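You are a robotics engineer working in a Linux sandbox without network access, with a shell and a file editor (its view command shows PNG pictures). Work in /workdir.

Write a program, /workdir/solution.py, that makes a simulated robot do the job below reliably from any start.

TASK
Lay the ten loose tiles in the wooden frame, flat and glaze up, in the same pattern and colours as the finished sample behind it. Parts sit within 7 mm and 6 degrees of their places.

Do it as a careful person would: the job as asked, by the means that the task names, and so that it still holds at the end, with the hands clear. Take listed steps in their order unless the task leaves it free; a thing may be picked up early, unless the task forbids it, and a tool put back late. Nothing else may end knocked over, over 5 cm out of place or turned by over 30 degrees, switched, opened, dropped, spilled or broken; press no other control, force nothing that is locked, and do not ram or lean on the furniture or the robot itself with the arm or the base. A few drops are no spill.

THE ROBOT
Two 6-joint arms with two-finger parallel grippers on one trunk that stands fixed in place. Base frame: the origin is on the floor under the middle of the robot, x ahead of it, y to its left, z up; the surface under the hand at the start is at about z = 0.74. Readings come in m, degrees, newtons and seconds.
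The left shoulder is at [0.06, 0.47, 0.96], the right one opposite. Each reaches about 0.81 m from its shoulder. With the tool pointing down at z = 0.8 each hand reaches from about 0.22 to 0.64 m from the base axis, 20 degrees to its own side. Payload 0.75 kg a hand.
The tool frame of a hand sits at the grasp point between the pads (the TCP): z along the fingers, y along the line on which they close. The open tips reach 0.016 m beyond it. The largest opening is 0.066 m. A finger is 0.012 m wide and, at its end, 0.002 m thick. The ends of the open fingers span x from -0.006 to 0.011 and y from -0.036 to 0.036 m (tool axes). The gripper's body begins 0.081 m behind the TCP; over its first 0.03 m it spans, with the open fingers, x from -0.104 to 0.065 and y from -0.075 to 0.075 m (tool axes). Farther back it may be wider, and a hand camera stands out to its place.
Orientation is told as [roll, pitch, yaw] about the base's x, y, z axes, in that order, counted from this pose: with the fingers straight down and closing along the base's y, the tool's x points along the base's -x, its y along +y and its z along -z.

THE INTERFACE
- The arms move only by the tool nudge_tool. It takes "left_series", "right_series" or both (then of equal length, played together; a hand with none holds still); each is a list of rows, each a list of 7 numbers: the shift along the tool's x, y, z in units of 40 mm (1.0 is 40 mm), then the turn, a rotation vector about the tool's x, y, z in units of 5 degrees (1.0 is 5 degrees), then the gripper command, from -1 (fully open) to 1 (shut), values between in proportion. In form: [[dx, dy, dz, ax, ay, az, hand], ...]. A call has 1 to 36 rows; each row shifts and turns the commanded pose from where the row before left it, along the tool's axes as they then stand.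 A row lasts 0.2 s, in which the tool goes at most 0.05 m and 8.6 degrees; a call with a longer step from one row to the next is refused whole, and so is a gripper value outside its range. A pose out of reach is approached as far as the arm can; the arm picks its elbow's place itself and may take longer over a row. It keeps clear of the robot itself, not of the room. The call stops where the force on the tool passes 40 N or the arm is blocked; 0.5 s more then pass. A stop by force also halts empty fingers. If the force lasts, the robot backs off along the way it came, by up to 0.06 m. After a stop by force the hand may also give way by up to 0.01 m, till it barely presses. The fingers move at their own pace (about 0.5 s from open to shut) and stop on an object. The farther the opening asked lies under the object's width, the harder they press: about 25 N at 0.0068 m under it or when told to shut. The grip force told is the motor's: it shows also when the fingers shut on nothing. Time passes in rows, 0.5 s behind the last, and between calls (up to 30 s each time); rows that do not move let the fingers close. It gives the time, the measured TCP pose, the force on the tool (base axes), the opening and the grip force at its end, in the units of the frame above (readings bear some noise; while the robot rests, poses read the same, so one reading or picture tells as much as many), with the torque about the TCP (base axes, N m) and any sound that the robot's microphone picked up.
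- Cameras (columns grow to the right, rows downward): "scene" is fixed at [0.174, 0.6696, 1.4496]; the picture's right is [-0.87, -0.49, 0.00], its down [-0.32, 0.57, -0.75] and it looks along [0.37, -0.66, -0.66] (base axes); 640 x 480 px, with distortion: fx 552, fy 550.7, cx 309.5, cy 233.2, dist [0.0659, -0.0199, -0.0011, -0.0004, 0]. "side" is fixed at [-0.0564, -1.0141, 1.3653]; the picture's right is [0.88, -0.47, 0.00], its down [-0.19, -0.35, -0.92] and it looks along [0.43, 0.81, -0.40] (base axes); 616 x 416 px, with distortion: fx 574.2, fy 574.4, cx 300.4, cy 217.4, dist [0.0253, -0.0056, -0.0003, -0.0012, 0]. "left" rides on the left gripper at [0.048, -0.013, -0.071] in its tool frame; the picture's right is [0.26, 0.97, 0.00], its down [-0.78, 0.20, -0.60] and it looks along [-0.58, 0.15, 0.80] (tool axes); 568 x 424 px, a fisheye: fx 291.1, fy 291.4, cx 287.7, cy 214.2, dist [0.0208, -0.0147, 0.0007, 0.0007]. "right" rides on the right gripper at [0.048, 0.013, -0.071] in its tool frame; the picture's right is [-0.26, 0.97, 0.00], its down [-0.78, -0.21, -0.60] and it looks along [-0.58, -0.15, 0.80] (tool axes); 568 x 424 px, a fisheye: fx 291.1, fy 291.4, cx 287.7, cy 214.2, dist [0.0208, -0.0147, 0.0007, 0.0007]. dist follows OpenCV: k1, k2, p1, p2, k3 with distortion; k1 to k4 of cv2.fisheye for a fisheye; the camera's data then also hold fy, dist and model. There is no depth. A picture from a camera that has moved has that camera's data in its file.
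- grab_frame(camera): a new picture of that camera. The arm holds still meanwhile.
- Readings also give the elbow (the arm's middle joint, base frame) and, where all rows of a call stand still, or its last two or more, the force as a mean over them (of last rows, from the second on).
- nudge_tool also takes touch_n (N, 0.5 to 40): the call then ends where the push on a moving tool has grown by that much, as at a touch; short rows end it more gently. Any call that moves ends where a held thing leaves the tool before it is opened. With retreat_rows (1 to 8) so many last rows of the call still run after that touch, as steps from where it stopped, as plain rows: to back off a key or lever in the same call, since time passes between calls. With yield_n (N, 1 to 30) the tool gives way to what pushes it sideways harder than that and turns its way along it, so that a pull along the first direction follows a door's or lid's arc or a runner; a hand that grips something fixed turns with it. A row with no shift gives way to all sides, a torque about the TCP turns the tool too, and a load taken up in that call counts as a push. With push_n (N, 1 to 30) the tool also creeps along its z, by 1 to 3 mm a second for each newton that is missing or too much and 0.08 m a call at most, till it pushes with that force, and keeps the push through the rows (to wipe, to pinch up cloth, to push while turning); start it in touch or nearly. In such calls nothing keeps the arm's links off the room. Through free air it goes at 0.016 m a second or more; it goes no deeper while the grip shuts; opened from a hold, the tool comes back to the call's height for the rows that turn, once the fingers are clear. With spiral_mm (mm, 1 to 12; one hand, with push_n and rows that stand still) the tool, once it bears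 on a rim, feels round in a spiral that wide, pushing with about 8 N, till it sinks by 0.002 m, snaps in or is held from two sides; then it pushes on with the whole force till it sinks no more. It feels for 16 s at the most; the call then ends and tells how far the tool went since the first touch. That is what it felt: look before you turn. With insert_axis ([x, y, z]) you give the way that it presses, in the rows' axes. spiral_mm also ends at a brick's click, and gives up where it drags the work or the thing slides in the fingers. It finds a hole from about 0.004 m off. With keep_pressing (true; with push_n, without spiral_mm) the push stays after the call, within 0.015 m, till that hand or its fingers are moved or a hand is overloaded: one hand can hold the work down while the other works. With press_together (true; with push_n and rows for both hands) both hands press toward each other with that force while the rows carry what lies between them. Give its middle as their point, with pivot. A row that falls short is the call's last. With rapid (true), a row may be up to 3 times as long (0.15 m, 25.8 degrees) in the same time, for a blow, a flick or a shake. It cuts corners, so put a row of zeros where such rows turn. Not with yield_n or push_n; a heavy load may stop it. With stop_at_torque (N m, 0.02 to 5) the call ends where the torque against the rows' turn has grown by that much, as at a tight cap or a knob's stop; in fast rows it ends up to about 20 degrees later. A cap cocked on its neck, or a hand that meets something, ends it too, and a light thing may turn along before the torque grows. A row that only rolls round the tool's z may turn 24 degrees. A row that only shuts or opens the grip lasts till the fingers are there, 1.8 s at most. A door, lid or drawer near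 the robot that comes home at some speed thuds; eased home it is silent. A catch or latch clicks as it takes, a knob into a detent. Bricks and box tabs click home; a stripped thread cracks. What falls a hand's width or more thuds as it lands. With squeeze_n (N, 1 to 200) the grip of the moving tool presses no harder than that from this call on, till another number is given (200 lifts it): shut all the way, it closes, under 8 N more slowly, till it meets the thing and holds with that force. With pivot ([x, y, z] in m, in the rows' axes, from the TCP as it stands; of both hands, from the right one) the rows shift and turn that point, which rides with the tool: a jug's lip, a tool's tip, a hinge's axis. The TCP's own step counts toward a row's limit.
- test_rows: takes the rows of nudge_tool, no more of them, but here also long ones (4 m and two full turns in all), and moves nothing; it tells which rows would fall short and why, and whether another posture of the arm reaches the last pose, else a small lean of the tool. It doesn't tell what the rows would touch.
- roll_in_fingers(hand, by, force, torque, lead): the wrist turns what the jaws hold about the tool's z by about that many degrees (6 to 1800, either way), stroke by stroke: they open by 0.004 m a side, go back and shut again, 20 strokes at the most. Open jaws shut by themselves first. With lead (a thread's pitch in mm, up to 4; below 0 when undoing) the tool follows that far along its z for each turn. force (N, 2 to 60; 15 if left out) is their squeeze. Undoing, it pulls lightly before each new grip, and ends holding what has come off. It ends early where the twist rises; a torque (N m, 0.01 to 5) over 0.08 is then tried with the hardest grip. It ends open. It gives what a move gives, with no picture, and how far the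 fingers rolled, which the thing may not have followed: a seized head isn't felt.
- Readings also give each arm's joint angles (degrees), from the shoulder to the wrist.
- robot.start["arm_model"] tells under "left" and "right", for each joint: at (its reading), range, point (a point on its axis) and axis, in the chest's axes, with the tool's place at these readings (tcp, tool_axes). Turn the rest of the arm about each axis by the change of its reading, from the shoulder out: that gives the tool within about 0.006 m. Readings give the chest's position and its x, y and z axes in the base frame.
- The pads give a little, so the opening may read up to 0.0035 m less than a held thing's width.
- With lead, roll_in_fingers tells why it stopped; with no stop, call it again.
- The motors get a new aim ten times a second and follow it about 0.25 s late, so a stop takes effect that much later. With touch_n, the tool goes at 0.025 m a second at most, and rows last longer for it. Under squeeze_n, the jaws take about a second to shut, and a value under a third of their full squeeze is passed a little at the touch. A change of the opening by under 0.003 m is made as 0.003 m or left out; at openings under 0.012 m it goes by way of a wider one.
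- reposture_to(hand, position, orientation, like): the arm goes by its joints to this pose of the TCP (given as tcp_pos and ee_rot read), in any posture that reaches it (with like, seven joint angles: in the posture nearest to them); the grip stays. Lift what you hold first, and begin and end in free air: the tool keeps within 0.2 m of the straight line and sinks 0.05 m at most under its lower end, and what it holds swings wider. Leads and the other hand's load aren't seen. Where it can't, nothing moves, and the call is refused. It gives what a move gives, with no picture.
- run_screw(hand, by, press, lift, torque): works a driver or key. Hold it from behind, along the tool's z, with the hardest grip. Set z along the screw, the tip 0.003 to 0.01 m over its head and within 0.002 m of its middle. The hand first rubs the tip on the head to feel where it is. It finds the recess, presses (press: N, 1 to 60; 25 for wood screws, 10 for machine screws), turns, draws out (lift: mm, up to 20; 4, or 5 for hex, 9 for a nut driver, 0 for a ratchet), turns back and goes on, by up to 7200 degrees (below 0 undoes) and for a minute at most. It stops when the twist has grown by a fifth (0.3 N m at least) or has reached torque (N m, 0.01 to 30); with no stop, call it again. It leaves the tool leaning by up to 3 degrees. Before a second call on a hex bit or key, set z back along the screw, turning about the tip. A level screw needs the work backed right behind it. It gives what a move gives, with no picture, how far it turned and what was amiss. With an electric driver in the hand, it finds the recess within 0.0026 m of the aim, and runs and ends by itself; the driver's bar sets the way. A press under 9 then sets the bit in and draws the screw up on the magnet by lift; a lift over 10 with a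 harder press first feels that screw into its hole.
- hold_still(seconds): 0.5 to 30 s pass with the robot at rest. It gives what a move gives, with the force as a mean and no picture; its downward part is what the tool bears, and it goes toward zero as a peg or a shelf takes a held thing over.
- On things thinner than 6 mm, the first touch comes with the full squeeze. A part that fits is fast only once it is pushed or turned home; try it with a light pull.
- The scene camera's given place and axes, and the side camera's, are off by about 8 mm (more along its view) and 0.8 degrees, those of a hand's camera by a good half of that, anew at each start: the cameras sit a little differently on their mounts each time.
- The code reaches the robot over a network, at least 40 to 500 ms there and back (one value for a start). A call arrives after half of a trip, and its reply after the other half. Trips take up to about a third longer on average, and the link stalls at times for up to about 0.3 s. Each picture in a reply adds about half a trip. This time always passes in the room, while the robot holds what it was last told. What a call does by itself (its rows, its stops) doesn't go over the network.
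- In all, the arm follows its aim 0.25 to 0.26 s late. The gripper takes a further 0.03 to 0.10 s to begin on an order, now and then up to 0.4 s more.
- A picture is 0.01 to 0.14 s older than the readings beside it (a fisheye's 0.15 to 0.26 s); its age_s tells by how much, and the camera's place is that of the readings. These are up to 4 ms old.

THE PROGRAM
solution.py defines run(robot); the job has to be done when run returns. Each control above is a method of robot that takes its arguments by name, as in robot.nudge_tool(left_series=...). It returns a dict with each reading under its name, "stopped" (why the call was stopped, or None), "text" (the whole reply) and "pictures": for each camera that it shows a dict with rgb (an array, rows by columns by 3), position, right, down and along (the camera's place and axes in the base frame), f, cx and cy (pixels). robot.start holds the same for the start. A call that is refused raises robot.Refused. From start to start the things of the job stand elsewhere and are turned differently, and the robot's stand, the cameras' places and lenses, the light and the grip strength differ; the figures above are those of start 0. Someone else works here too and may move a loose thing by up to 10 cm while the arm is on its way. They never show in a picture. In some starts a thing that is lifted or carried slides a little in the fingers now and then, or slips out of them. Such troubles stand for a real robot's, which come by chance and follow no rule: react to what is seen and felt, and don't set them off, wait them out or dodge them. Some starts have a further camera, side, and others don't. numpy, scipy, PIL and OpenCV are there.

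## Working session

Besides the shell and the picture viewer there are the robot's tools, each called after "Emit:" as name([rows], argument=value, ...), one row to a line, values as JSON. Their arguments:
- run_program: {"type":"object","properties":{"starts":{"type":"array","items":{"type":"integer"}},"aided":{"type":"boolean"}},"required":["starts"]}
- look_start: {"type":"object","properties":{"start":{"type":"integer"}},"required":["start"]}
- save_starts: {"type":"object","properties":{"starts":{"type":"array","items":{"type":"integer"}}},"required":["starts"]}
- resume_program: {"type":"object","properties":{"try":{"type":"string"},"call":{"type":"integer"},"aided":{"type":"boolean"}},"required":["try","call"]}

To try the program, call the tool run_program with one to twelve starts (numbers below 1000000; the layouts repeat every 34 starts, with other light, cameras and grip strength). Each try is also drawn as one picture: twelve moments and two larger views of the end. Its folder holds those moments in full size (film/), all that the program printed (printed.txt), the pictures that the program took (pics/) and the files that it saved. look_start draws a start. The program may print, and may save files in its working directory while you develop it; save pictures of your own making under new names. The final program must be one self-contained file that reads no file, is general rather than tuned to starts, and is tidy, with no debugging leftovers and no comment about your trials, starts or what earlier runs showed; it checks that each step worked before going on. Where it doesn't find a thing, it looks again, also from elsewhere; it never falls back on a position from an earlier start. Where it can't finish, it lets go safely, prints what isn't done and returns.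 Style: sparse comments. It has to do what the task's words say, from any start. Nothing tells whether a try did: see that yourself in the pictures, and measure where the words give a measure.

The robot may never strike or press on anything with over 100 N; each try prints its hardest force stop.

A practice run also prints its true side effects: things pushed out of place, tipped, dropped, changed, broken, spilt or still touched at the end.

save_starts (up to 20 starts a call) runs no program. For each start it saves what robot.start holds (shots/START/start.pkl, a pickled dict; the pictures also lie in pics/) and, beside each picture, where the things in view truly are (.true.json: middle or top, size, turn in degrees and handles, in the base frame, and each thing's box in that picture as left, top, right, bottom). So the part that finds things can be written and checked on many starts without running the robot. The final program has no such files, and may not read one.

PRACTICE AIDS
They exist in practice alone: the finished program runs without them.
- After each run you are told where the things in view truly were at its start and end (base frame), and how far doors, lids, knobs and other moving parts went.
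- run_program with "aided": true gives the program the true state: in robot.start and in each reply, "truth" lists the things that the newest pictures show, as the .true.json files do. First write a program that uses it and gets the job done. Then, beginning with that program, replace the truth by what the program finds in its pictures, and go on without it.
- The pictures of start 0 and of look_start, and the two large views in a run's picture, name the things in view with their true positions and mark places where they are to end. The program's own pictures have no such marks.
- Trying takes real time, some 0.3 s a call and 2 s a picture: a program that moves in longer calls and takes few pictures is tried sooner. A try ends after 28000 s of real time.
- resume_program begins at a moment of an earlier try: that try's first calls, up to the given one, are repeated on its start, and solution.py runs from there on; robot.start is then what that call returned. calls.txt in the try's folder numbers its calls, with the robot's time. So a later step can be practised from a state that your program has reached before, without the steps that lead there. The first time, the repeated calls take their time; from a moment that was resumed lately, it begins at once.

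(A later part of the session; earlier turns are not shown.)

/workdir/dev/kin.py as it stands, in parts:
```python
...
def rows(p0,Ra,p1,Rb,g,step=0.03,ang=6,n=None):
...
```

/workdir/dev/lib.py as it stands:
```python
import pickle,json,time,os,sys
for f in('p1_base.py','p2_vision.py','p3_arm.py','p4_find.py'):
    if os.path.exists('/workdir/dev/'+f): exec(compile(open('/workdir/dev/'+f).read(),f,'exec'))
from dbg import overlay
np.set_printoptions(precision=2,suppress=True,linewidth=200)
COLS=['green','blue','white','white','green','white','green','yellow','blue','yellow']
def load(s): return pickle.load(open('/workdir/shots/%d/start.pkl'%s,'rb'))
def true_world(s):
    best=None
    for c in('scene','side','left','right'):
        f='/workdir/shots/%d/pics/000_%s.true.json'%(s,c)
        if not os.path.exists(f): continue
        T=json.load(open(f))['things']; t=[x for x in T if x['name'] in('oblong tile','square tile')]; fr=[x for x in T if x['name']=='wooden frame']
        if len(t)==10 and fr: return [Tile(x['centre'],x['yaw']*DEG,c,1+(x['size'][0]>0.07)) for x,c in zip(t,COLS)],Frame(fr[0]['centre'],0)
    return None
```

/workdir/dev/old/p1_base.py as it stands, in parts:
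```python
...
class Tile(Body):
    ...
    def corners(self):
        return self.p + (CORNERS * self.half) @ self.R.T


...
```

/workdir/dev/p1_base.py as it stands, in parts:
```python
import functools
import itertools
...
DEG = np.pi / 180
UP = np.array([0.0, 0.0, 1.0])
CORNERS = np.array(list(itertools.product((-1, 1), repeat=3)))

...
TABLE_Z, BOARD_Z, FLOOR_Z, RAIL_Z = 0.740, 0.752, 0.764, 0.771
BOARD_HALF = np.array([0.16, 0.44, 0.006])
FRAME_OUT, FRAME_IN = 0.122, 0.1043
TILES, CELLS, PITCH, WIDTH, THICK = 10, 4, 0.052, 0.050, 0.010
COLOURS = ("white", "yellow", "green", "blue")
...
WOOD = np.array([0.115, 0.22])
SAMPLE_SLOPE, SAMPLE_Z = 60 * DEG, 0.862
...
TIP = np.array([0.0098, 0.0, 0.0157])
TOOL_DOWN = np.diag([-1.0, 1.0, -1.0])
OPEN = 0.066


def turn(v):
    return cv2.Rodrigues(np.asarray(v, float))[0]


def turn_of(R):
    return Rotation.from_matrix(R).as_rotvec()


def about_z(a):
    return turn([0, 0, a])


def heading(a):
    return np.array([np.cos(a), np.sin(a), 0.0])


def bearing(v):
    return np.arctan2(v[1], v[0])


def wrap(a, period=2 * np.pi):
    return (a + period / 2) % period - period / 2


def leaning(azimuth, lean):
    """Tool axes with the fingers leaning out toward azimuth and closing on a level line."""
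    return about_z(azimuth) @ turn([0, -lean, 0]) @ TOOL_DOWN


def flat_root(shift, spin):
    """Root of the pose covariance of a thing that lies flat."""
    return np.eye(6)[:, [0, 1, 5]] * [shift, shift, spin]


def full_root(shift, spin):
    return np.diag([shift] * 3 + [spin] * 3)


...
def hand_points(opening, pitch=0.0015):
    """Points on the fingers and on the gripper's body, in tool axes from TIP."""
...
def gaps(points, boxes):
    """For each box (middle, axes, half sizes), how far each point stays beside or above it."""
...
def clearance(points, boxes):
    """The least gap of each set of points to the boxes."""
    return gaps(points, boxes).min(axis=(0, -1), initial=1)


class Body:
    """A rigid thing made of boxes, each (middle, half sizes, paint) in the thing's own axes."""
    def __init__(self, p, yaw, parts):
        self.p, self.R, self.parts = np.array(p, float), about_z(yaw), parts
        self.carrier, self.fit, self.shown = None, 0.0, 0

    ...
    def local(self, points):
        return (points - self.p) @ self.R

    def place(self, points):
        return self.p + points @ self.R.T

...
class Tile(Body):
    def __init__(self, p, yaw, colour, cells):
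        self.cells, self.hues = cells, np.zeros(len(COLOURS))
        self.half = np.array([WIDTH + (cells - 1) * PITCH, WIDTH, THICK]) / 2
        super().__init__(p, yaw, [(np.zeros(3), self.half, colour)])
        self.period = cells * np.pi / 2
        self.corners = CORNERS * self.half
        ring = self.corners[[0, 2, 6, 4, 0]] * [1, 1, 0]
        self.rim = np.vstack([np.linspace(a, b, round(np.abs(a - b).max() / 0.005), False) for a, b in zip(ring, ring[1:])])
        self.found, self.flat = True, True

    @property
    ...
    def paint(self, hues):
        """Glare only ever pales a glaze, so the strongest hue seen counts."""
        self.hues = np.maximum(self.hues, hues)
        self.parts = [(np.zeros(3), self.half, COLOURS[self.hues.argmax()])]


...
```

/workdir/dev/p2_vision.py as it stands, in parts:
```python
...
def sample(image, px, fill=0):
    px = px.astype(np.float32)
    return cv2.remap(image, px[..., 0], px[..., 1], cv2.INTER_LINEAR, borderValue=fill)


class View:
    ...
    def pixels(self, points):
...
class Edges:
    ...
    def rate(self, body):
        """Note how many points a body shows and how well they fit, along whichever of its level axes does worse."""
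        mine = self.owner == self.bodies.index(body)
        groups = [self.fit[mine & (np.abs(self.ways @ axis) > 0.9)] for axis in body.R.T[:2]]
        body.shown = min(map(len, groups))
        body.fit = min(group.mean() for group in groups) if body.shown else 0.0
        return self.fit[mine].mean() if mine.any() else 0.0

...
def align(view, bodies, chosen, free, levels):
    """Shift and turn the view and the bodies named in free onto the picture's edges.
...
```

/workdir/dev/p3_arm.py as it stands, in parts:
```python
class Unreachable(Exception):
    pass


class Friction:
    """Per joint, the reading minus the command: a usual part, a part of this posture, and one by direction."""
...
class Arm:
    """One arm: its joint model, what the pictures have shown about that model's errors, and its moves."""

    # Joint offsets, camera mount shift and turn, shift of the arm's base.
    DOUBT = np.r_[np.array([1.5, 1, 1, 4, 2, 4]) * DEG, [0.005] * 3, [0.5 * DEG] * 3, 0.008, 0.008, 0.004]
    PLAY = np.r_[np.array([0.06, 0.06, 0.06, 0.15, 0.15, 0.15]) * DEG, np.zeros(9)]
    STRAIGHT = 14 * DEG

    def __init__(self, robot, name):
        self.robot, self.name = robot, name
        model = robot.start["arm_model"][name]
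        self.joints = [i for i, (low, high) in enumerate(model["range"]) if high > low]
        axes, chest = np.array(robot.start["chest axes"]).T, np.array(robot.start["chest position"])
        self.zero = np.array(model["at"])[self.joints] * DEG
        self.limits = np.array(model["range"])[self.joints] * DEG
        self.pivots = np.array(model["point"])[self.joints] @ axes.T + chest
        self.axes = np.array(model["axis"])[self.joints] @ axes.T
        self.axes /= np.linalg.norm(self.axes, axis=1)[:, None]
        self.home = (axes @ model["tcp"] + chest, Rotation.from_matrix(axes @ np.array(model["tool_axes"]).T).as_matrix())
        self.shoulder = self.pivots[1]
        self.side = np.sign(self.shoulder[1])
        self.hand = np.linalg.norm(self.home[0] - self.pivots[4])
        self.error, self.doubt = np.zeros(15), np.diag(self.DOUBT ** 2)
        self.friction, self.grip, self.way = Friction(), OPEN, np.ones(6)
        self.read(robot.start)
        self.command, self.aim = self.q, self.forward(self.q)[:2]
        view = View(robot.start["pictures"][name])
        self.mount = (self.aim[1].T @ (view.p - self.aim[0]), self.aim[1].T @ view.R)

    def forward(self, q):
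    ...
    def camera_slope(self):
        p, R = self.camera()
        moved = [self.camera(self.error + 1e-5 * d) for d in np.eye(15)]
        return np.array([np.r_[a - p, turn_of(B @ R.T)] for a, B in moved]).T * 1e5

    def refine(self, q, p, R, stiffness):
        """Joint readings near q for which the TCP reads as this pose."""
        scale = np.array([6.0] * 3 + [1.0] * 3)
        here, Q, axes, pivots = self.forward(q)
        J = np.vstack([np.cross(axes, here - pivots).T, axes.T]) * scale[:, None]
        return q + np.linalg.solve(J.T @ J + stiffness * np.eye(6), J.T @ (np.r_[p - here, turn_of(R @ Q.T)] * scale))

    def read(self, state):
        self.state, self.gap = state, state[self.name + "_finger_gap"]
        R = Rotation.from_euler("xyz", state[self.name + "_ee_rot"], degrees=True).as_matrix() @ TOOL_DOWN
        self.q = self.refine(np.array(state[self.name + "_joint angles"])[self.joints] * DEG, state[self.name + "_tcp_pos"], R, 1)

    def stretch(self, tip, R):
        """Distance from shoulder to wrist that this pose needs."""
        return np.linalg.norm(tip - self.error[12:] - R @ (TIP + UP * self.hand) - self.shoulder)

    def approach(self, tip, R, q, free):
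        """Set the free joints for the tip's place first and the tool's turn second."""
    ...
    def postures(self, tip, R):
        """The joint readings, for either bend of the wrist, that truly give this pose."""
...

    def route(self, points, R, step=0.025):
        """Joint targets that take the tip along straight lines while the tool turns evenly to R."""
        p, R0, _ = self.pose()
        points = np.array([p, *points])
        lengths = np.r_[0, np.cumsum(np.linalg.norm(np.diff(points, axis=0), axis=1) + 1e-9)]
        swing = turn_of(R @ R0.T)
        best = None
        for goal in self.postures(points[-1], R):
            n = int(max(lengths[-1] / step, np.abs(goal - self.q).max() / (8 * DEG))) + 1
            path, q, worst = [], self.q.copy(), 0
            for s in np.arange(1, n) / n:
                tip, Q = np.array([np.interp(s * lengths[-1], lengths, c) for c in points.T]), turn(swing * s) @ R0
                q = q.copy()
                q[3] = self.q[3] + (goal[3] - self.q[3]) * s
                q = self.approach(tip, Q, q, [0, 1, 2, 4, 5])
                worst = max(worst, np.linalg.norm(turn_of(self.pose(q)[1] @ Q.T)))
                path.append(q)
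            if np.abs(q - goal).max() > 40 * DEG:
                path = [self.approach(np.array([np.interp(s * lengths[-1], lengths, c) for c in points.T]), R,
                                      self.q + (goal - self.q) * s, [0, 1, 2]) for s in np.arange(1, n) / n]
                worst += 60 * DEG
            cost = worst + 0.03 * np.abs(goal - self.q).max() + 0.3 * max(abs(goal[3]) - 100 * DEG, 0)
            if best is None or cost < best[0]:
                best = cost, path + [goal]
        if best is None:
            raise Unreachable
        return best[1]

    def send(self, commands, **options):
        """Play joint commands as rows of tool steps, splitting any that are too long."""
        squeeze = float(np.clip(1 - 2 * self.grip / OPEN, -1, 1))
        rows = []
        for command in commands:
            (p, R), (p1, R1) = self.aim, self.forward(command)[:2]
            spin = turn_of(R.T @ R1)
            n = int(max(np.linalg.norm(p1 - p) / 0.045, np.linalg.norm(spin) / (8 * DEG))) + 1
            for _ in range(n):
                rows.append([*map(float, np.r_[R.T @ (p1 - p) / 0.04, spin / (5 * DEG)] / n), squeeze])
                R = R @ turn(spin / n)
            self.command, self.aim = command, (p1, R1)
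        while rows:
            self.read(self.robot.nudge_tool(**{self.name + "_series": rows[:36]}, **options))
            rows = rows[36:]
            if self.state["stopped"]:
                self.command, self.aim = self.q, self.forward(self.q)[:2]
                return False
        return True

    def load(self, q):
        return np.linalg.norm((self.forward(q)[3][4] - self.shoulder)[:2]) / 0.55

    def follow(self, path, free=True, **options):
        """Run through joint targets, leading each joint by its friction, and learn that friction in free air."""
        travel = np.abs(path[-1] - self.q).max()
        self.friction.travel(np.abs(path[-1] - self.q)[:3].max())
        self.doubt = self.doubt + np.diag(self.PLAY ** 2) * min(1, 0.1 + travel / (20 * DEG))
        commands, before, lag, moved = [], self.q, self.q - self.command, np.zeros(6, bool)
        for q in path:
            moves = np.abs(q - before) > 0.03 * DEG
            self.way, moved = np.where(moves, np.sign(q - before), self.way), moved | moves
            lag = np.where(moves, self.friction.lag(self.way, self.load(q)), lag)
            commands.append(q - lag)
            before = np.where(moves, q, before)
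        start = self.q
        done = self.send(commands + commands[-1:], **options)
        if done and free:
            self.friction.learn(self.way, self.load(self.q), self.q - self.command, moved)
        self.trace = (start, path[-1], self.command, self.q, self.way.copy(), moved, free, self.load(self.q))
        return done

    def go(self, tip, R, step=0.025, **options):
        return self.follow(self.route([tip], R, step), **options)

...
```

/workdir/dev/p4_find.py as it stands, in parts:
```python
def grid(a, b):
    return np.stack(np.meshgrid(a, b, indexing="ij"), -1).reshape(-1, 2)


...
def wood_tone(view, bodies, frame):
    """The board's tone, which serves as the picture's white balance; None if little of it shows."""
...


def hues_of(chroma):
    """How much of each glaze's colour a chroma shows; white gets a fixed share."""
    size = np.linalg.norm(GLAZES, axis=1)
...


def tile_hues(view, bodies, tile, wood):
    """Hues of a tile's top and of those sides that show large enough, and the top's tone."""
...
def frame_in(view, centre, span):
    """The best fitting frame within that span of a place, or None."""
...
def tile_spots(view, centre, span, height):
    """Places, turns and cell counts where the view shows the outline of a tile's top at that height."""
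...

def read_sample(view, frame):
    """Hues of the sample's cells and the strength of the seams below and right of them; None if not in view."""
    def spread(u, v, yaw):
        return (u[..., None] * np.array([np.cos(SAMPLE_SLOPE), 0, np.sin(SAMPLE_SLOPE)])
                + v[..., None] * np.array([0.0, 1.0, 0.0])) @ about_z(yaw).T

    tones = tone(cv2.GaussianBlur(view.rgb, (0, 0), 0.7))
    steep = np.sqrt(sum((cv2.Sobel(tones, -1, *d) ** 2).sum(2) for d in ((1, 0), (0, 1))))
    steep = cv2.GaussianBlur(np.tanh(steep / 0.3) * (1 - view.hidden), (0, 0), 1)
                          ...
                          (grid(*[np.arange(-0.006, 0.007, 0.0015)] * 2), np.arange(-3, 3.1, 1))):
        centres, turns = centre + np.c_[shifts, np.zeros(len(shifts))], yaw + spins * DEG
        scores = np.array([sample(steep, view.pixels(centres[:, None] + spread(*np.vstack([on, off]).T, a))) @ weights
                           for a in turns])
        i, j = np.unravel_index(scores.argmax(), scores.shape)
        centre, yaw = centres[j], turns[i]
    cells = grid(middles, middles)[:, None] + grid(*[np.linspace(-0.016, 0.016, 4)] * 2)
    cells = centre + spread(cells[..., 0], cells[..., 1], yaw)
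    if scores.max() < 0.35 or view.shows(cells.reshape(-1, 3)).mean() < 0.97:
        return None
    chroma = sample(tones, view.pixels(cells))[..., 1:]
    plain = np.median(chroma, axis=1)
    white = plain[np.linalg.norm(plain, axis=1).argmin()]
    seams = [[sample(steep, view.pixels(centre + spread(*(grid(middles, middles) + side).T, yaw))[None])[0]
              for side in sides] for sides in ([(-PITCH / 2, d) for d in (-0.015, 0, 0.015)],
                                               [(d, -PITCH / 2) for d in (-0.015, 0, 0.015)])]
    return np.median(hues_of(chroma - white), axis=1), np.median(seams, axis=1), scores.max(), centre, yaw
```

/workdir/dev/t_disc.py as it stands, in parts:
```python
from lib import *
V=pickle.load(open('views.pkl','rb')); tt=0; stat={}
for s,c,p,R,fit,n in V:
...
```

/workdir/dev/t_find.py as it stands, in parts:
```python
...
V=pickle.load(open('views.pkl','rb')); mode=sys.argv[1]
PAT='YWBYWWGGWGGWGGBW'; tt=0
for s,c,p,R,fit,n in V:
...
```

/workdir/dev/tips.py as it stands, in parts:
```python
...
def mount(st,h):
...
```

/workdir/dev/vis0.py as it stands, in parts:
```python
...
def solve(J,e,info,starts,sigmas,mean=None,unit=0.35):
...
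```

```bash
cd /workdir/dev; python3 - <<'E'
s=open('p1_base.py').read()
s=s.replace('''def about_z(a):
    return turn([0, 0, a])
''','''def about_z(a):
    return Rotation.from_rotvec(np.multiply.outer(a, UP)).as_matrix() if np.ndim(a) else turn([0, 0, a])
''')
s=s.replace('''UP = np.array([0.0, 0.0, 1.0])
''','''UP, LEVEL = np.array([0.0, 0.0, 1.0]), np.array([1.0, 1.0, 0.0])
''')
s=s.replace('''OPEN = 0.066
''','''OPEN, RELEASE = 0.066, 0.058
CARRY_Z = 0.803


class Upset(Exception):
    """A step did not go as planned; the job looks again and plans anew."""


class Stuck(Exception):
    """The job cannot be finished."""
''')
s=s.replace("self.carrier, self.fit, self.shown = None, 0.0, 0","self.carrier, self.fit, self.shown, self.missed = None, 0.0, 0, 0\n        self.found = self.flat = True")
s=s.replace("        self.found, self.flat = True, True\n","")
s=s.replace("self.corners[[0, 2, 6, 4, 0]] * [1, 1, 0]","self.corners[[0, 2, 6, 4, 0]] * LEVEL")
s+='''

class Slot:
    """A tile's place in the pattern, in the frame's axes."""

    def __init__(self, cells, colour):
        self.spots = np.array([divmod(cell, CELLS) for cell in cells])
        self.cells, self.colour = len(cells), colour
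        self.middle = np.r_[((CELLS - 1) / 2 - self.spots.mean(0)) * PITCH, THICK / 2]
        self.half = np.r_[WIDTH + np.ptp(self.spots, axis=0) * PITCH, THICK] / 2
        self.yaw = np.pi / 2 if self.half[1] > self.half[0] else 0.0
        self.tile, self.done, self.tries, self.widened = None, False, 0, 0

    def __str__(self):
        return "the %s tile at row %d, column %d" % (self.colour, *self.spots[0] + 1)

    def borders(self, other, way):
        """Whether the other slot lies right beside this one, that way."""
        return other is not self and any((spot == other.spots).all(1).any() for spot in self.spots - np.round(way[:2]))
'''
open('p1_base.py','w').write(s)

s=open('p3_arm.py').read()
s=s.replace('''class Unreachable(Exception):
    pass


''','')
s=s.replace("[0.5 * DEG] * 3, 0.008, 0.008, 0.004]","[0.5 * DEG] * 3, 0.014, 0.014, 0.004]")
s=s.replace('''        self.error, self.doubt = np.zeros(15)''','''        self.span = np.linalg.norm(self.forward(np.eye(6)[2] * self.STRAIGHT)[3][4] - self.shoulder)
        self.error, self.doubt = np.zeros(15)''')
s=s.replace('''    def refine(self, q, p, R, stiffness):
        """Joint readings near q for which the TCP reads as this pose."""
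        scale = np.array([6.0] * 3 + [1.0] * 3)
        here, Q, axes, pivots = self.forward(q)
        J = np.vstack([np.cross(axes, here - pivots).T, axes.T]) * scale[:, None]
        return q + np.linalg.solve(J.T @ J + stiffness * np.eye(6), J.T @ (np.r_[p - here, turn_of(R @ Q.T)] * scale))

    def read(self, state):
        self.state, self.gap = state, state[self.name + "_finger_gap"]
        R = Rotation.from_euler("xyz", state[self.name + "_ee_rot"], degrees=True).as_matrix() @ TOOL_DOWN
        self.q = self.refine(np.array(state[self.name + "_joint angles"])[self.joints] * DEG, state[self.name + "_tcp_pos"], R, 1)

    def stretch(self, tip, R):
        """Distance from shoulder to wrist that this pose needs."""
        return np.linalg.norm(tip - self.error[12:] - R @ (TIP + UP * self.hand) - self.shoulder)
''','''    def sight(self, view):
        """Put a view at the camera's modelled pose; gives the root of that pose's covariance."""
        view.p, view.R = self.camera()
        return np.c_[self.camera_slope() @ np.linalg.cholesky(self.doubt), full_root(0.0003, 0.08 * DEG)]

    def learn(self, moved, narrow=None):
        """Take over how far a picture moved the view that sight gave."""
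        root = np.linalg.cholesky(self.doubt)
        self.error = self.error + root @ moved[:15]
        if narrow is not None:
            self.doubt = root @ narrow[:15] @ narrow[:15].T @ root.T

    def learn_tip(self, seen):
        """Fit the camera's mount to where it sees TIP, given in the camera's axes."""
        arm = turn(self.error[9:12]) @ self.mount[1] @ seen
        slope = np.c_[np.zeros((3, 6)), np.eye(3), np.cross(np.eye(3), arm).T, np.zeros((3, 3))]
        gain = self.doubt @ slope.T @ np.linalg.inv(slope @ self.doubt @ slope.T + np.eye(3) * 0.0004 ** 2)
        self.error = self.error + gain @ (TIP - self.mount[0] - self.error[6:9] - arm)
        self.doubt = self.doubt - gain @ slope @ self.doubt

    def read(self, state):
        """Take the joint readings, refined by the TCP's, which are rounded apart from them."""
        self.state, self.gap = state, state[self.name + "_finger_gap"]
        q = np.array(state[self.name + "_joint angles"])[self.joints] * DEG
        R = Rotation.from_euler("xyz", state[self.name + "_ee_rot"], degrees=True).as_matrix() @ TOOL_DOWN
        p, Q, axes, pivots = self.forward(q)
        J = np.vstack([6 * np.cross(axes, p - pivots).T, axes.T])
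        miss = np.r_[6 * (state[self.name + "_tcp_pos"] - p), turn_of(R @ Q.T)]
        self.q = q + np.linalg.solve(J.T @ J + np.eye(6), J.T @ miss)

    def spare(self, tip, R):
        """How much reach is left at this pose, and at carrying height over it."""
        wrist = tip - self.error[12:] - R @ (TIP + UP * self.hand) - self.shoulder
        lifted = wrist + UP * np.maximum(CARRY_Z - tip[..., 2:], 0)
        return self.span - np.maximum(np.linalg.norm(wrist, axis=-1), np.linalg.norm(lifted, axis=-1))
''')
i=s.index('    def route(self'); j=s.index('    def send(self')
s=s[:i]+'''    def route(self, tip, R, start, step=0.025):
        """Joint targets that take the tip along a straight line while the tool turns as evenly as it can to R."""
        p, R0, _ = self.pose(start)
        swing, options = turn_of(R @ R0.T), []
        for goal in self.postures(tip, R):
            n = int(max(np.linalg.norm(tip - p) / step, np.abs(goal - start).max() / (8 * DEG))) + 1
            path, q, worst = [], start, 0
            for s in np.arange(1, n) / n:
                Q = turn(swing * s) @ R0
                q = self.approach(p + (tip - p) * s, Q, np.r_[q[:3], start[3] + (goal[3] - start[3]) * s, q[4:]], [0, 1, 2, 4, 5])
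                worst = max(worst, np.linalg.norm(turn_of(self.pose(q)[1] @ Q.T)))
                path.append(q)
            if np.abs(q - goal).max() > 40 * DEG:
                path = [self.approach(p + (tip - p) * s, R, start + (goal - start) * s, [0, 1, 2]) for s in np.arange(1, n) / n]
                worst += 60 * DEG
            options.append((worst + 0.03 * np.abs(goal - start).max() + 0.3 * max(abs(goal[3]) - 100 * DEG, 0), path + [goal]))
        if not options:
            raise Upset("out of reach")
        return min(options, key=lambda option: option[0])[1]

    def line(self, tip, step=0.006):
        """Joint targets for a short straight move with the wrist at rest, as its joints stick and slip."""
        p, R, _ = self.pose()
        n = int(np.linalg.norm(tip - p) / step) + 1
        return [self.approach(p + (tip - p) * k / n, R, self.q, [0, 1, 2]) for k in range(1, n + 1)]

'''+s[j:]
i=s.index('        while rows:'); j=s.index('    def load(self')
s=s[:i]+'''        for first in range(0, len(rows), 36):
            self.read(self.robot.nudge_tool(**{self.name + "_series": rows[first:first + 36]}))
            if self.state["stopped"]:
                self.command, self.aim, self.adrift = self.q, self.forward(self.q)[:2], True
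                raise Upset(self.state["stopped"])

    def anchor(self):
        """After a stop the commanded pose is unknown; a move to the present pose makes it known again."""
        pose = [self.state[self.name + key] for key in ("_tcp_pos", "_ee_rot", "_joint angles")]
        self.adrift = False
        self.read(self.robot.reposture_to(hand=self.name, position=pose[0], orientation=pose[1], like=pose[2]))
        self.command, self.aim = self.q, self.forward(self.q)[:2]

'''+s[j:]
s=s.replace("def send(self, commands, **options):","def send(self, commands):")
s=s.replace("self.friction, self.grip, self.way = Friction(), OPEN, np.ones(6)","self.friction, self.grip, self.way, self.adrift = Friction(), OPEN, np.ones(6), False")
s=s.replace("def follow(self, path, free=True, **options):","def follow(self, path, free=True):")
i=s.index('        start = self.q\n')
s=s[:i]+'''        self.send(commands + commands[-1:])
        if free:
            self.friction.learn(self.way, self.load(self.q), self.q - self.command, moved)

    def fingers(self, opening):
        self.grip = opening
        self.send([self.command])
'''
s=s.replace("travel = np.abs(path[-1] - self.q).max()\n        self.friction.travel(np.abs(path[-1] - self.q)[:3].max())","travel = np.abs(path - self.q).max(0)\n        self.friction.travel(travel[:3].max())").replace("0.1 + travel / (20 * DEG)","0.1 + travel.max() / (20 * DEG)")
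open('p3_arm.py','w').write(s)

s=open('p4_find.py').read()
s=s.replace("def read_sample(view, frame):","def read_sample(view, frame, wood):")
s=s.replace("scores.max() < 0.35","scores.max() < 0.46")
s=s.replace('''    chroma = sample(tones, view.pixels(cells))[..., 1:]
    plain = np.median(chroma, axis=1)
    white = plain[np.linalg.norm(plain, axis=1).argmin()]
''','''    chroma = sample(tones, view.pixels(cells))[..., 1:] - wood[1:] + WOOD
''')
s=s.replace("return np.median(hues_of(chroma - white), axis=1), np.median(seams, axis=1), scores.max(), centre, yaw","return np.median(hues_of(chroma), axis=1), np.median(seams, axis=1)")
s+='''

def best_pattern(hues, seams, tiles):
    """The slots for these tiles that agree best with the sample's hues and seams, or None."""
    @functools.cache
    def fill(free, stock):
        if not free:
            return 0, ()
        cell, best = free[0], (-np.inf, ())
        shapes = [((cell,), 0), ((cell, cell + CELLS), seams[0][cell])]
        shapes += [((cell, cell + 1), seams[1][cell])] if (cell + 1) % CELLS else []
        for (cells, seam), (count, colour) in itertools.product(shapes, set(stock)):
            if len(cells) == count and set(cells) <= set(free):
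                i = stock.index((count, colour))
                score, rest = fill(tuple(c for c in free if c not in cells), stock[:i] + stock[i + 1:])
                best = max(best, (score + hues[cells, COLOURS.index(colour)].sum() - seam, ((cells, colour), *rest)))
        return best

    score, parts = fill(tuple(range(CELLS ** 2)), tuple(sorted((tile.cells, tile.colour) for tile in tiles)))
    return [Slot(*part) for part in parts] if np.isfinite(score) else None


def seen_tip(view, arm):
    """Where a hand's camera sees TIP between the open fingers, in its own axes."""
    view.p, view.R = arm.mount
    ends = []
    for side in (-1, 1):
        corner = view.pixels(TIP + [0, side * arm.gap / 2, 0]).astype(int) - 45
        patch = view.rgb[corner[1]:corner[1] + 90, corner[0]:corner[0] + 90].max(2)
        patch = cv2.resize(patch, None, fx=4, fy=4, interpolation=cv2.INTER_CUBIC)
        dark = cv2.morphologyEx((patch < np.percentile(patch, 8) + 32).astype(np.uint8), cv2.MORPH_OPEN, np.ones((5, 5), np.uint8))
        _, labels, stats, _ = cv2.connectedComponentsWithStats(dark)
        finger = np.argwhere(labels == 1 + stats[1:, cv2.CC_STAT_AREA].argmax())[:, ::-1]
        ends.append((finger[(finger @ [0.6 * side, 1]).argmin()] + 0.5) / 4 - 0.5 + corner)
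    rays = view.rays(ends)
    ranges = np.linalg.lstsq(np.c_[-rays[0], rays[1]], [0, arm.gap, 0], rcond=None)[0]
    return ranges @ rays / 2 @ view.R
'''
open('p4_find.py','w').write(s)
E
cat > p5_world.py <<'E'
class World:
    """What the pictures have shown of the frame, the tiles and the sample."""

    def __init__(self, frame):
        self.frame, self.tiles, self.readings = frame, [], []
        self.board = Body([frame.p[0] + 0.01, frame.p[1], BOARD_Z - BOARD_HALF[2]], frame.yaw, [(np.zeros(3), BOARD_HALF, "wood")])
        table = (UP * TABLE_Z, np.eye(3), 2 * LEVEL)
        easel = (np.r_[frame.p[:2] + [0.25, 0], SAMPLE_Z], turn([0, -SAMPLE_SLOPE, 0]), np.array([0.18, 0.2, 0.003]))
        self.furniture = [table, easel] + self.board.boxes()

    @property
    def bodies(self):
        return [self.frame] + [tile for tile in self.tiles if tile.found]

    def boxes(self, without=None):
        return self.furniture + [box for body in self.bodies if body is not without for box in body.boxes()]

    def walls(self, without, level):
        """The boxes that stand above that level."""
        return [box for box in self.boxes(without) if box[0][2] + box[2][2] > level + 0.003]

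    def level(self, p):
        """Height of what a tile with this middle would lie on."""
        framed = (np.abs(self.frame.local(p)[..., :2]) < FRAME_IN).all(-1)
        return np.where(framed, FLOOR_Z, np.where(self.on_board(p, 0), BOARD_Z, TABLE_Z))

    def on_board(self, p, margin):
        return (np.abs(self.board.local(p)[..., :2]) < BOARD_HALF[:2] + margin).all(-1)

    def lay(self, tile):
        level = self.level(tile.p)
        tile.p, tile.R, tile.flat = tile.p * LEVEL + UP * (level + THICK / 2), about_z(tile.yaw), True
        tile.carrier = self.frame if level == FLOOR_Z else None

    def refit(self, view, tile, shift=0.007, spin=6 * DEG):
        """Seek a tile near its place, lying flat or else propped on something; keep a pose only if it fits."""
        bodies = self.bodies if tile in self.bodies else self.bodies + [tile]
        before = tile.p, tile.R, tile.flat
        reach = int(np.clip(2.2 * shift * view.f[0] / np.linalg.norm(tile.p - view.p), 6, 60))
        best = 0.0, before
        for flat in (True, False):
            tile.p, tile.R, tile.flat = before
            if flat or tile.flat:
                self.lay(tile)
            if not flat and tile.flat:
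                tile.p, tile.flat = tile.p + UP * 0.004, False
            root = flat_root(shift, spin) if flat else np.diag([shift, shift, 0.004, 8 * DEG, 8 * DEG, spin])
            edges = align(view, bodies, [tile], {tile: root}, ((reach, 50 if flat else 150), (max(reach // 4, 4), 10), (3, 1)))
            if edges:
                score = edges.rate(tile)
                if flat:
                    score -= 40 * max(-clearance(tile.place(tile.rim), self.walls(tile, tile.p[2] - THICK / 2)) - 0.003, 0)
                else:
                    score -= 0.08 + 40 * max(abs(self.support(tile)) - 0.003, 0)
                if score > max(best[0], 0.42) and tile.shown >= 3 and tile.fit > 0.3:
                    best = score, (tile.p, tile.R, flat)
            if best[0] > 0.85:
                break
        tile.p, tile.R, tile.flat = best[1]
        if tile.flat or (tile.tilt < 2.5 * DEG and tile.p[2] < self.level(tile.p) + THICK / 2 + 0.0025):
            self.lay(tile)
        return best[0]

    def support(self, tile):
        """How far a tile's underside hovers over the things beneath it."""
        return clearance(tile.place(tile.rim * 0.97 - UP * THICK / 2), self.boxes(tile))

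    def observe(self, view, root, loose, held=None):
        """Fit the view and all bodies together, those in loose less bound to their places; None if that fails."""
        bodies = self.bodies
        before = [(body.p, body.R) for body in bodies]
        free = {view: root}
        for body in bodies:
            slack = 0.0025 if body in loose else 0.0006
            spin = slack / (0.2 if body is self.frame else 0.07)
            free[body] = held[1] if held and body is held[0] else flat_root(slack, spin) if body.flat else full_root(slack, spin)
        edges = align(view, bodies, bodies, free, ((12, 1), (5, 1), (3, 1)) if view.fisheye else ((4, 1), (3, 1)))
        for body in bodies:
            body.fit, body.shown = 0.0, 0
            if edges:
                edges.rate(body)
        if edges and edges.fit.mean() > 0.35:
            return edges
        for body, pose in zip(bodies, before):
            body.p, body.R = pose
        return None

    def review(self, view):
        """Seek those bodies anew that should show well and do not; one that is missed twice is lost."""
        for body in self.bodies:
            way = view.p - body.p
            plain = body.shown >= 6 and way[2] > 0.35 * np.linalg.norm(way) and body.carrier is not view
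            if plain and body.fit < 0.25 and not (self.refind_frame(view) if body is self.frame else self.refit(view, body)):
                body.missed += 1
                body.found = body.missed < 2
            elif plain:
                body.missed = 0

    def refind_frame(self, view):
        """Seek the frame round its last place; the tiles in it are taken to have gone with it."""
        seen, frame = frame_in(view, self.frame.p, 0.14), self.frame
        if seen is None or seen.fit < 0.5:
            return False
        Q = seen.R @ frame.R.T
        for tile in self.tiles:
            if tile.carrier is frame:
                tile.p, tile.R = seen.p + Q @ (tile.p - frame.p), Q @ tile.R
        frame.p, frame.R, frame.found, frame.missed = seen.p, seen.R, True, 0
        return True

    def study(self, view):
        """Note the colours of the tiles and of the sample."""
        wood = wood_tone(view, self.bodies, self.frame)
        if wood is not None:
            for tile in self.bodies[1:]:
                if tile.fit > 0.45:
                    tile.paint(tile_hues(view, self.bodies, tile, wood)[0])
            reading = read_sample(view, self.frame, wood)
            self.readings += [reading] if reading else []

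    def discover(self, view, heights):
        """Add the unknown tiles that the view shows with their tops at these heights, or match them to lost ones."""
        wood = wood_tone(view, self.bodies, self.frame)
        if wood is None:
            return
        options = []
        for height in heights:
            for score, p, yaw, cells in tile_spots(view, self.board.p, BOARD_HALF[1] + 0.06, height):
                tile = Tile(p - UP * THICK / 2, yaw, "white", cells)
                if not self.on_board(p, 0.02) or self.taken(tile):
                    continue
                hues, top = tile_hues(view, self.bodies + [tile], tile, wood)
                tile.paint(hues)
                if top is None or np.linalg.norm(top[1:] - wood[1:]) < 0.1 and top[0] < wood[0] + 0.15:
                    continue
                tile.flat = abs(self.level(p) + THICK - height) < 0.002
                fit = self.refit(view, tile, 0.004, 4 * DEG)
                if fit > 0.52 and (tile.colour != "white" or top[0] > wood[0] - 0.15):
                    options.append((fit + score + tile.flat, tile))
        for _, tile in sorted(options, key=lambda option: -option[0]):
            if not self.taken(tile):
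                self.adopt(tile)

    def taken(self, tile):
        """Whether a known tile already fills this one's place."""
        inner = tile.place(tile.rim * 0.6 + UP * 0.002)
        return any((np.abs(other.local(inner)) < other.half + UP * 0.002).all(1).any() for other in self.bodies[1:])

    def adopt(self, seen):
        lost = [tile for tile in self.tiles if not tile.found and tile.cells == seen.cells and seen.colour in (tile.colour, "white")]
        if lost:
            tile = min(lost, key=lambda tile: np.linalg.norm(tile.p - seen.p) + (tile.colour != seen.colour))
            tile.p, tile.R, tile.flat, tile.carrier, tile.found, tile.missed = seen.p, seen.R, seen.flat, seen.carrier, True, 0
        elif len(self.bodies) <= TILES:
            self.tiles.append(seen)

    def pattern(self):
        """The slots for the tiles found and in how many cells they differ from the sample; None while anything is missing."""
        tiles = self.bodies[1:]
        if not self.readings or len(tiles) != TILES or sum(tile.cells for tile in tiles) != CELLS ** 2:
            return None
        hues = np.max([hues for hues, _ in self.readings], axis=0)
        slots = best_pattern(hues, np.mean([seams for _, seams in self.readings], axis=0), tiles)
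        if slots is None:
            return None
        shown = np.array(COLOURS)[hues.argmax(1)].reshape(CELLS, CELLS)
        return slots, sum(shown[tuple(spot)] != slot.colour for slot in slots for spot in slot.spots)

    def misfit(self, slot):
        """How far a slot's tile lies from its place, and by what angle."""
        tile = slot.tile
        return (np.linalg.norm(self.frame.local(tile.p) - slot.middle),
                abs(wrap(tile.yaw - self.frame.yaw - slot.yaw, tile.period)))

    def seated(self, slot, shift, spin):
        off, turned = self.misfit(slot)
        return slot.tile.found and slot.tile.flat and off < shift and turned < spin
E
cat > p6_plan.py <<'E'
Grasp = collections.namedtuple("Grasp", "cost arm tile point axes opening")
Push = collections.namedtuple("Push", "cost arm tile contact way end axes nose standoff")
Landing = collections.namedtuple("Landing", "cost place R")

ROOM = 0.0021
STEEPEST = 47 * DEG
SLACK = 0.004


@functools.cache
def shoves(cells):
    """Straight pushes with one point, in a tile's axes: contacts, normals, ways, and the tile's pose after each mm."""
    half = Tile(np.zeros(3), 0, "white", cells).half
    rays = []
    for k, slant in itertools.product(range(4), np.arange(-20, 21, 10) * DEG):
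        normal, along = heading(k * np.pi / 2), heading((k + 1) * np.pi / 2)
        n = int((np.abs(along) @ half - 0.008) / 0.003)
        rays += [(along * 0.003 * i - normal * half, normal, heading(k * np.pi / 2 + slant)) for i in range(-n, n + 1)]
    contacts, normals, ways = map(np.array, zip(*rays))
    gyration = 0.5 * half @ half
    shift, spin, poses = np.zeros_like(ways), np.zeros(len(ways)), []
    for _ in range(28):
        lever, normal = (np.einsum("nij,nj->ni", about_z(spin), v) for v in (contacts, normals))
        inertia = gyration + (lever ** 2).sum(1)
        step = (gyration * ways + lever * (lever * ways).sum(1)[:, None]) / inertia[:, None]
        shift, spin = shift + 0.001 * step, spin + 0.001 * np.cross(lever, ways)[:, 2] / inertia
        poses.append(np.c_[shift, spin, (step * normal).sum(1) > np.cos(30 * DEG) * np.linalg.norm(step, axis=1)])
    poses = np.stack(poses, 1)
    return contacts, normals, ways, poses[..., :3], poses[..., 3], np.logical_and.accumulate(poses[..., 4] > 0, axis=1)


def far_grip(tile):
    """How far behind its middle a tile may be gripped."""
    return 0.034 if tile.cells == 2 else 0.011


def push_cost(short):
    return np.minimum(short / 0.003, 1 + short / 0.02)


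class Planner:
    """Chooses grasps, places to let go and pushes, within the arms' reach and clear of other things."""

    def __init__(self, world, arms, slots):
        self.world, self.arms, self.slots, self.arm = world, arms, slots, None
        self.rng = np.random.default_rng(0)
        self.assign()

    def shortfall(self, arm, slot, tile):
        """How far short of its slot this arm would have to let a tile go."""
        frame, shorts = self.world.frame, np.arange(0, 0.3, 0.002)
        best = shorts[-1]
        for azimuth in frame.yaw + slot.yaw + np.arange(0, 6, tile.period):
            tips = frame.place(slot.middle - np.outer(shorts, [1, 0, 0])) - heading(azimuth) * far_grip(tile)
            best = shorts[arm.spare(tips, leaning(azimuth, STEEPEST)) > SLACK].min(initial=best)
        return best

    def assign(self):
        """Give each slot a tile, and order the slots: far rows first, and in a row the hardest to reach."""
        tiles = self.world.bodies[1:]
        nearest = [min(self.arms, key=lambda arm: np.linalg.norm(arm.shoulder - tile.p)) for tile in tiles]
        short = np.array([[self.shortfall(arm, slot, tile) for arm, tile in zip(nearest, tiles)] for slot in self.slots])
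        other = np.array([[100 * (slot.cells != tile.cells) + 10 * (slot.colour != tile.colour)
                           + 0.05 * np.linalg.norm(self.world.frame.place(slot.middle) - tile.p) ** 2 for tile in tiles] for slot in self.slots])
        rank = {}
        for i, j in zip(*linear_sum_assignment(short + other)):
            slot = self.slots[i]
            slot.tile, rank[slot] = tiles[j], (slot.spots[:, 0].max(), -short[i, j], -abs(slot.middle[1]))
        self.slots.sort(key=rank.get)

    def berth(self, slot):
        """The place for a slot's tile that best keeps off its neighbours, and the room left there."""
        frame, steps = self.world.frame, np.arange(-0.005, 0.0051, 0.0004)
        shifts = np.c_[grid(steps, steps), np.zeros(len(steps) ** 2)]
        places = frame.place(slot.middle + shifts)
        rims = places[:, None] + slot.tile.rim @ about_z(frame.yaw + slot.yaw).T - UP * 0.003
        walls = self.world.walls(slot.tile, FLOOR_Z)
        room = gaps(rims, [box for box, gap in zip(walls, gaps(rims[len(rims) // 2], walls)) if gap.min() < 0.012]).min(-1)
        off = np.linalg.norm(shifts, axis=1)
        risk = (1 / (1 + np.exp(np.minimum(room / 0.00055, 30)))).sum(0) + 0.25 * (off / 0.007) ** 2 + 300 * np.maximum(off - 0.0042, 0)
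        return places[risk.argmin()], room[:, risk.argmin()].min(initial=0.01)

    def lack(self, arm, tile, places, yaws):
        """How much reach and finger room this arm lacks to grasp a tile that lies flat at these poses."""
        boxes, best = self.world.walls(tile, BOARD_Z), np.full(len(places), np.inf)
        for way in np.arange(0, 6, tile.period):
            spins = about_z(yaws + way)
            tips, R = places - spins[:, :, 0] * far_grip(tile), spins @ leaning(0, STEEPEST)
            lack = np.maximum(SLACK + 0.005 - arm.spare(tips, R), 0)
            near = lack < 0.02
            room = clearance(tips[near, None] + hand_points(0.061, 0.005) @ R[near].transpose(0, 2, 1), boxes)
            lack[near] += 3 * np.maximum(0.004 - room, 0)
            best = np.minimum(best, lack + 0.03 * ~near)
        return best

    def spots(self, slot):
        """Where a slot's tile may be let go, with the cost of finishing from there: in its slot, short of it, or for the other arm."""
        world, frame, tile = self.world, self.world.frame, slot.tile
        (berth, room), shorts = self.berth(slot), np.arange(0, 0.16, 0.002)
        line, yaw = berth - np.outer(shorts, frame.R[:, 0]), frame.yaw + slot.yaw
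        free = clearance(line[:, None] + tile.rim @ about_z(yaw).T, world.walls(tile, FLOOR_Z)) > min(room, 0.0015) - 0.0012
        free = np.logical_and.accumulate(free | (shorts == 0))
        places, yaws, costs = line[free], np.full(free.sum(), yaw), push_cost(shorts[free])
        aside = grid(np.arange(-0.09, 0.07, 0.02), np.arange(-0.33, 0.34, 0.02))
        aside = frame.place(np.c_[aside, np.zeros(len(aside))])
        aside[:, 2] = world.level(aside) + THICK / 2
        for yaw, level in itertools.product(frame.yaw + np.arange(0, tile.period, np.pi / 2), (BOARD_Z, FLOOR_Z)):
            rims = aside[:, None] + tile.rim @ about_z(yaw).T
            free = (world.level(rims) == level).all(1) & (clearance(rims, world.walls(tile, level)) > 0.004)
            free &= gaps(rims - UP * 0.02, world.walls(tile, level)[1:]).min(axis=(0, 2)) > 0.012
            places, yaws, costs = np.r_[places, aside[free]], np.r_[yaws, [yaw] * free.sum()], np.r_[costs, [12] * free.sum()]
        for arm in self.arms:
            onward = 2.6 + push_cost(self.shortfall(arm, slot, tile)) + np.linalg.norm(places - berth, axis=1)
            better = np.flatnonzero(onward < costs)
            if len(better):
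                better = better[self.lack(arm, tile, places[better], yaws[better]) == 0]
                costs[better] = onward[better]
        return places, yaws, costs

    def landing(self, arm, tile, hold, spots, now, slack):
        """The best of the spots that the arm reaches with the tile held so, turning little from the tool axes now."""
        places, yaws, costs = spots
        options = []
        for way in np.arange(0, 6, tile.period):
            R = about_z(yaws + way) @ hold[1].T
            spare = arm.spare(places - R @ hold[0] + UP * 0.005, R)
            swing = np.arccos(np.clip(((R * now).sum((1, 2)) - 1) / 2, -1, 1))
            cost = costs + 0.1 * swing + 0.5 * np.clip(1 - spare / 0.025, 0, 1) + np.where(spare < slack, np.inf, 0)
            options.append(Landing(cost.min(), places[cost.argmin()], R[cost.argmin()]))
        return min(options, key=lambda option: option.cost)

    def grasps(self, tile, margin):
        boxes = self.world.boxes(tile)
        backs = np.array([0, 0.4, 0.7, 1] if tile.cells == 2 else [0, 0.5, 1]) * far_grip(tile)
        backs = backs if tile.flat else np.r_[backs, -backs[1:], 1.3 * backs[-1]]
        for arm, way, lean, back in itertools.product(self.arms, np.arange(0, 6, tile.period), np.linspace(23 * DEG, STEEPEST, 5), backs):
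            point, axes = UP * max(0.003 - margin, 0) * 0.7 - heading(way) * back, leaning(way, lean)
            tip, R = tile.place(point), tile.R @ axes
            spare = arm.spare(tip, R)
            if spare < SLACK:
                continue
            rooms = clearance(tip + np.array([hand_points(o) for o in (WIDTH, 0.057, 0.061, OPEN)]) @ R.T, boxes)
            room, opening = max((min(room, rooms[0], (o - WIDTH) / 2, 0.004), o) for room, o in zip(rooms[1:], (0.057, 0.061, OPEN)))
            if room >= margin:
                cost = (0.2 * ((lean - 32 * DEG) / (15 * DEG)) ** 2 + 0.3 * (back / far_grip(tile)) ** 2 + 300 * (0.004 - room)
                        + 0.3 * max(1 - spare / 0.025, 0) + 10 * (OPEN - opening))
                yield Grasp(cost, arm, tile, point, axes, opening)

    def transfer(self, slot, margin):
        """The grasp from which the tile gets into its slot most easily."""
        tile, spots, options = slot.tile, self.spots(slot), []
        for grasp in self.grasps(tile, margin):
            hold = -grasp.point @ grasp.axes, grasp.axes.T
            landing = self.landing(grasp.arm, tile, hold, spots, tile.R @ grasp.axes, SLACK)
            options.append((grasp._replace(cost=grasp.cost + landing.cost + self.jitter(slot)), landing, hold))
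        for grasp, landing, hold in sorted(options, key=lambda option: option[0].cost):
            if (grasp.cost < np.inf and grasp.arm.postures(tile.place(grasp.point), tile.R @ grasp.axes)
                    and grasp.arm.postures(landing.place - landing.R @ hold[0] + UP * 0.005, landing.R)):
                return grasp
        return None

    def jitter(self, slot):
        """Varies the choice once a slot has taken many tries."""
        return 0.1 * max(slot.tries - 4, 0) * self.rng.random()

    def stance(self, tile, contact, normal, way, length, margin):
        """The best way for shut fingers to make this push, given in the tile's axes, or None."""
        boxes, options = self.world.boxes(tile), []
        depth = 0.0026 + 0.7 * margin
        touch = tile.place(contact + UP * THICK / 2) - UP * depth
        normal, direction = heading(bearing(tile.R @ normal)), heading(bearing(tile.R @ way))
        for arm, swing, lean in itertools.product(self.arms, np.arange(-75, 76, 25) * DEG, np.linspace(5 * DEG, STEEPEST, 5)):
            R = leaning(bearing(touch - arm.shoulder) + swing, lean)
            points = hand_points(0) @ R.T
            low = points[points[:, 2] < depth - 0.0005]
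            nose = low[low @ normal > (low @ normal).max() - 0.0007].mean(0) * LEVEL
            track = touch - nose + np.outer([-0.007, -0.004, -0.002, length / 2, length], direction)
            spare = arm.spare(track, R).min()
            if spare < SLACK:
                continue
            rooms = clearance(track[:, None] + points, boxes)
            room, standoff = max((min(rooms[i:].min(), standoff, 0.004), standoff) for i, standoff in enumerate((0.007, 0.004, 0.002)))
            if room >= margin:
                cost = (60 * nose @ normal + 300 * (0.004 - room) + 0.4 * max(1 - spare / 0.04, 0) + 0.2 * abs(lean - 22 * DEG)
                        + (0.2 * np.linalg.norm(turn_of(R @ arm.pose()[1].T)) if arm is self.arm else 0.5 + 0.1 * abs(swing)))
                end = self.world.frame.local(touch + direction * length)
                options.append(Push(cost, arm, tile, tile.local(touch), tile.R.T @ direction, end, R, nose, standoff))
        for push in sorted(options, key=lambda push: push.cost):
            if push.arm.postures(touch - push.nose, push.axes):
                return push
        return None

    def shove(self, tile, error, margin):
        """The push that most lessens error(places, yaws) without running the tile into anything."""
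        contacts, normals, ways, shifts, spins, sticks = shoves(tile.cells)
        now = error(tile.p[None], np.array([tile.yaw]))[0]
        steps = np.array([1, 2, 3, 4, 5, 7, 9, 12, 15, 19, 23, 27])
        places, yaws = tile.place(shifts[:, steps]), tile.yaw + spins[:, steps]
        walls, outline = self.world.walls(tile, tile.p[2] - THICK / 2), tile.rim[::5]
        walls = [box for box, gap in zip(walls, gaps(tile.place(tile.rim), walls)) if gap.min() < 0.04]
        room = clearance(places.reshape(-1, 1, 3) + outline @ about_z(yaws.ravel()).transpose(0, 2, 1), walls).reshape(yaws.shape)
        squeeze = np.maximum.accumulate(np.maximum(min(clearance(tile.place(outline), walls), 0) - room, 0), axis=1)
        cost = error(places.reshape(-1, 3), yaws.ravel()).reshape(yaws.shape) + 2 * squeeze + 0.00002 * steps
        cost = np.where(sticks[:, steps], cost, np.inf) + 0.01 * (1 - (ways * normals).sum(1))[:, None]
        refused = []
        for i, j in zip(*np.unravel_index(np.argsort(cost, axis=None), cost.shape)):
            if cost[i, j] > now - min(0.25 * now, 0.004) or len(refused) > 30:
                return None
            length = 0.001 * (steps[j] + 1)
            if not any(np.linalg.norm(contacts[i] - contact) < 0.007 and length > 0.6 * other for contact, other in refused):
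                push = self.stance(tile, contacts[i], normals[i], ways[i], length, margin)
                if push:
                    return push
                refused.append((contacts[i], length))
        return None

    def play(self, slot, way):
        """How far a slot's tile can go that way before its row is packed against the rail."""
        beyond = [self.play(other, way) + PITCH - WIDTH for other in self.slots if slot.borders(other, way)]
        return min(beyond, default=FRAME_IN - (CELLS * PITCH - PITCH + WIDTH) / 2)

    def widen(self, slot, berth, margin):
        """A push that moves a laid neighbour out of a slot that is too tight."""
        frame, options = self.world.frame, []
        middle = frame.local(berth)
        for axis in (0, 1):
            faces, found = [FRAME_IN - sign * middle[axis] for sign in (1, -1)], []
            for sign, other in itertools.product((1, -1), self.slots):
                way = sign * np.eye(3)[axis]
                if other.done and slot.borders(other, way):
                    rim = frame.local(other.tile.place(other.tile.rim))
                    face = ((rim - middle) @ way)[np.abs(rim - middle)[:, 1 - axis] < slot.half[1 - axis] + 0.002].min(initial=1)
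                    gain = (other.middle - middle) @ way - other.half[axis] + min(self.play(other, way), 0.004) - face
                    faces.append(face)
                    found.append((gain, other.tile, way))
            options += found if min(faces) - slot.half[axis] < ROOM else []
        for gain, tile, way in sorted(options, key=lambda option: -option[0]):
            if gain < 0.0012:
                break
            normal = np.round(way @ frame.R.T @ tile.R)
            across = np.cross(UP, normal)
            within = np.abs(np.cross(UP, way)) @ slot.half
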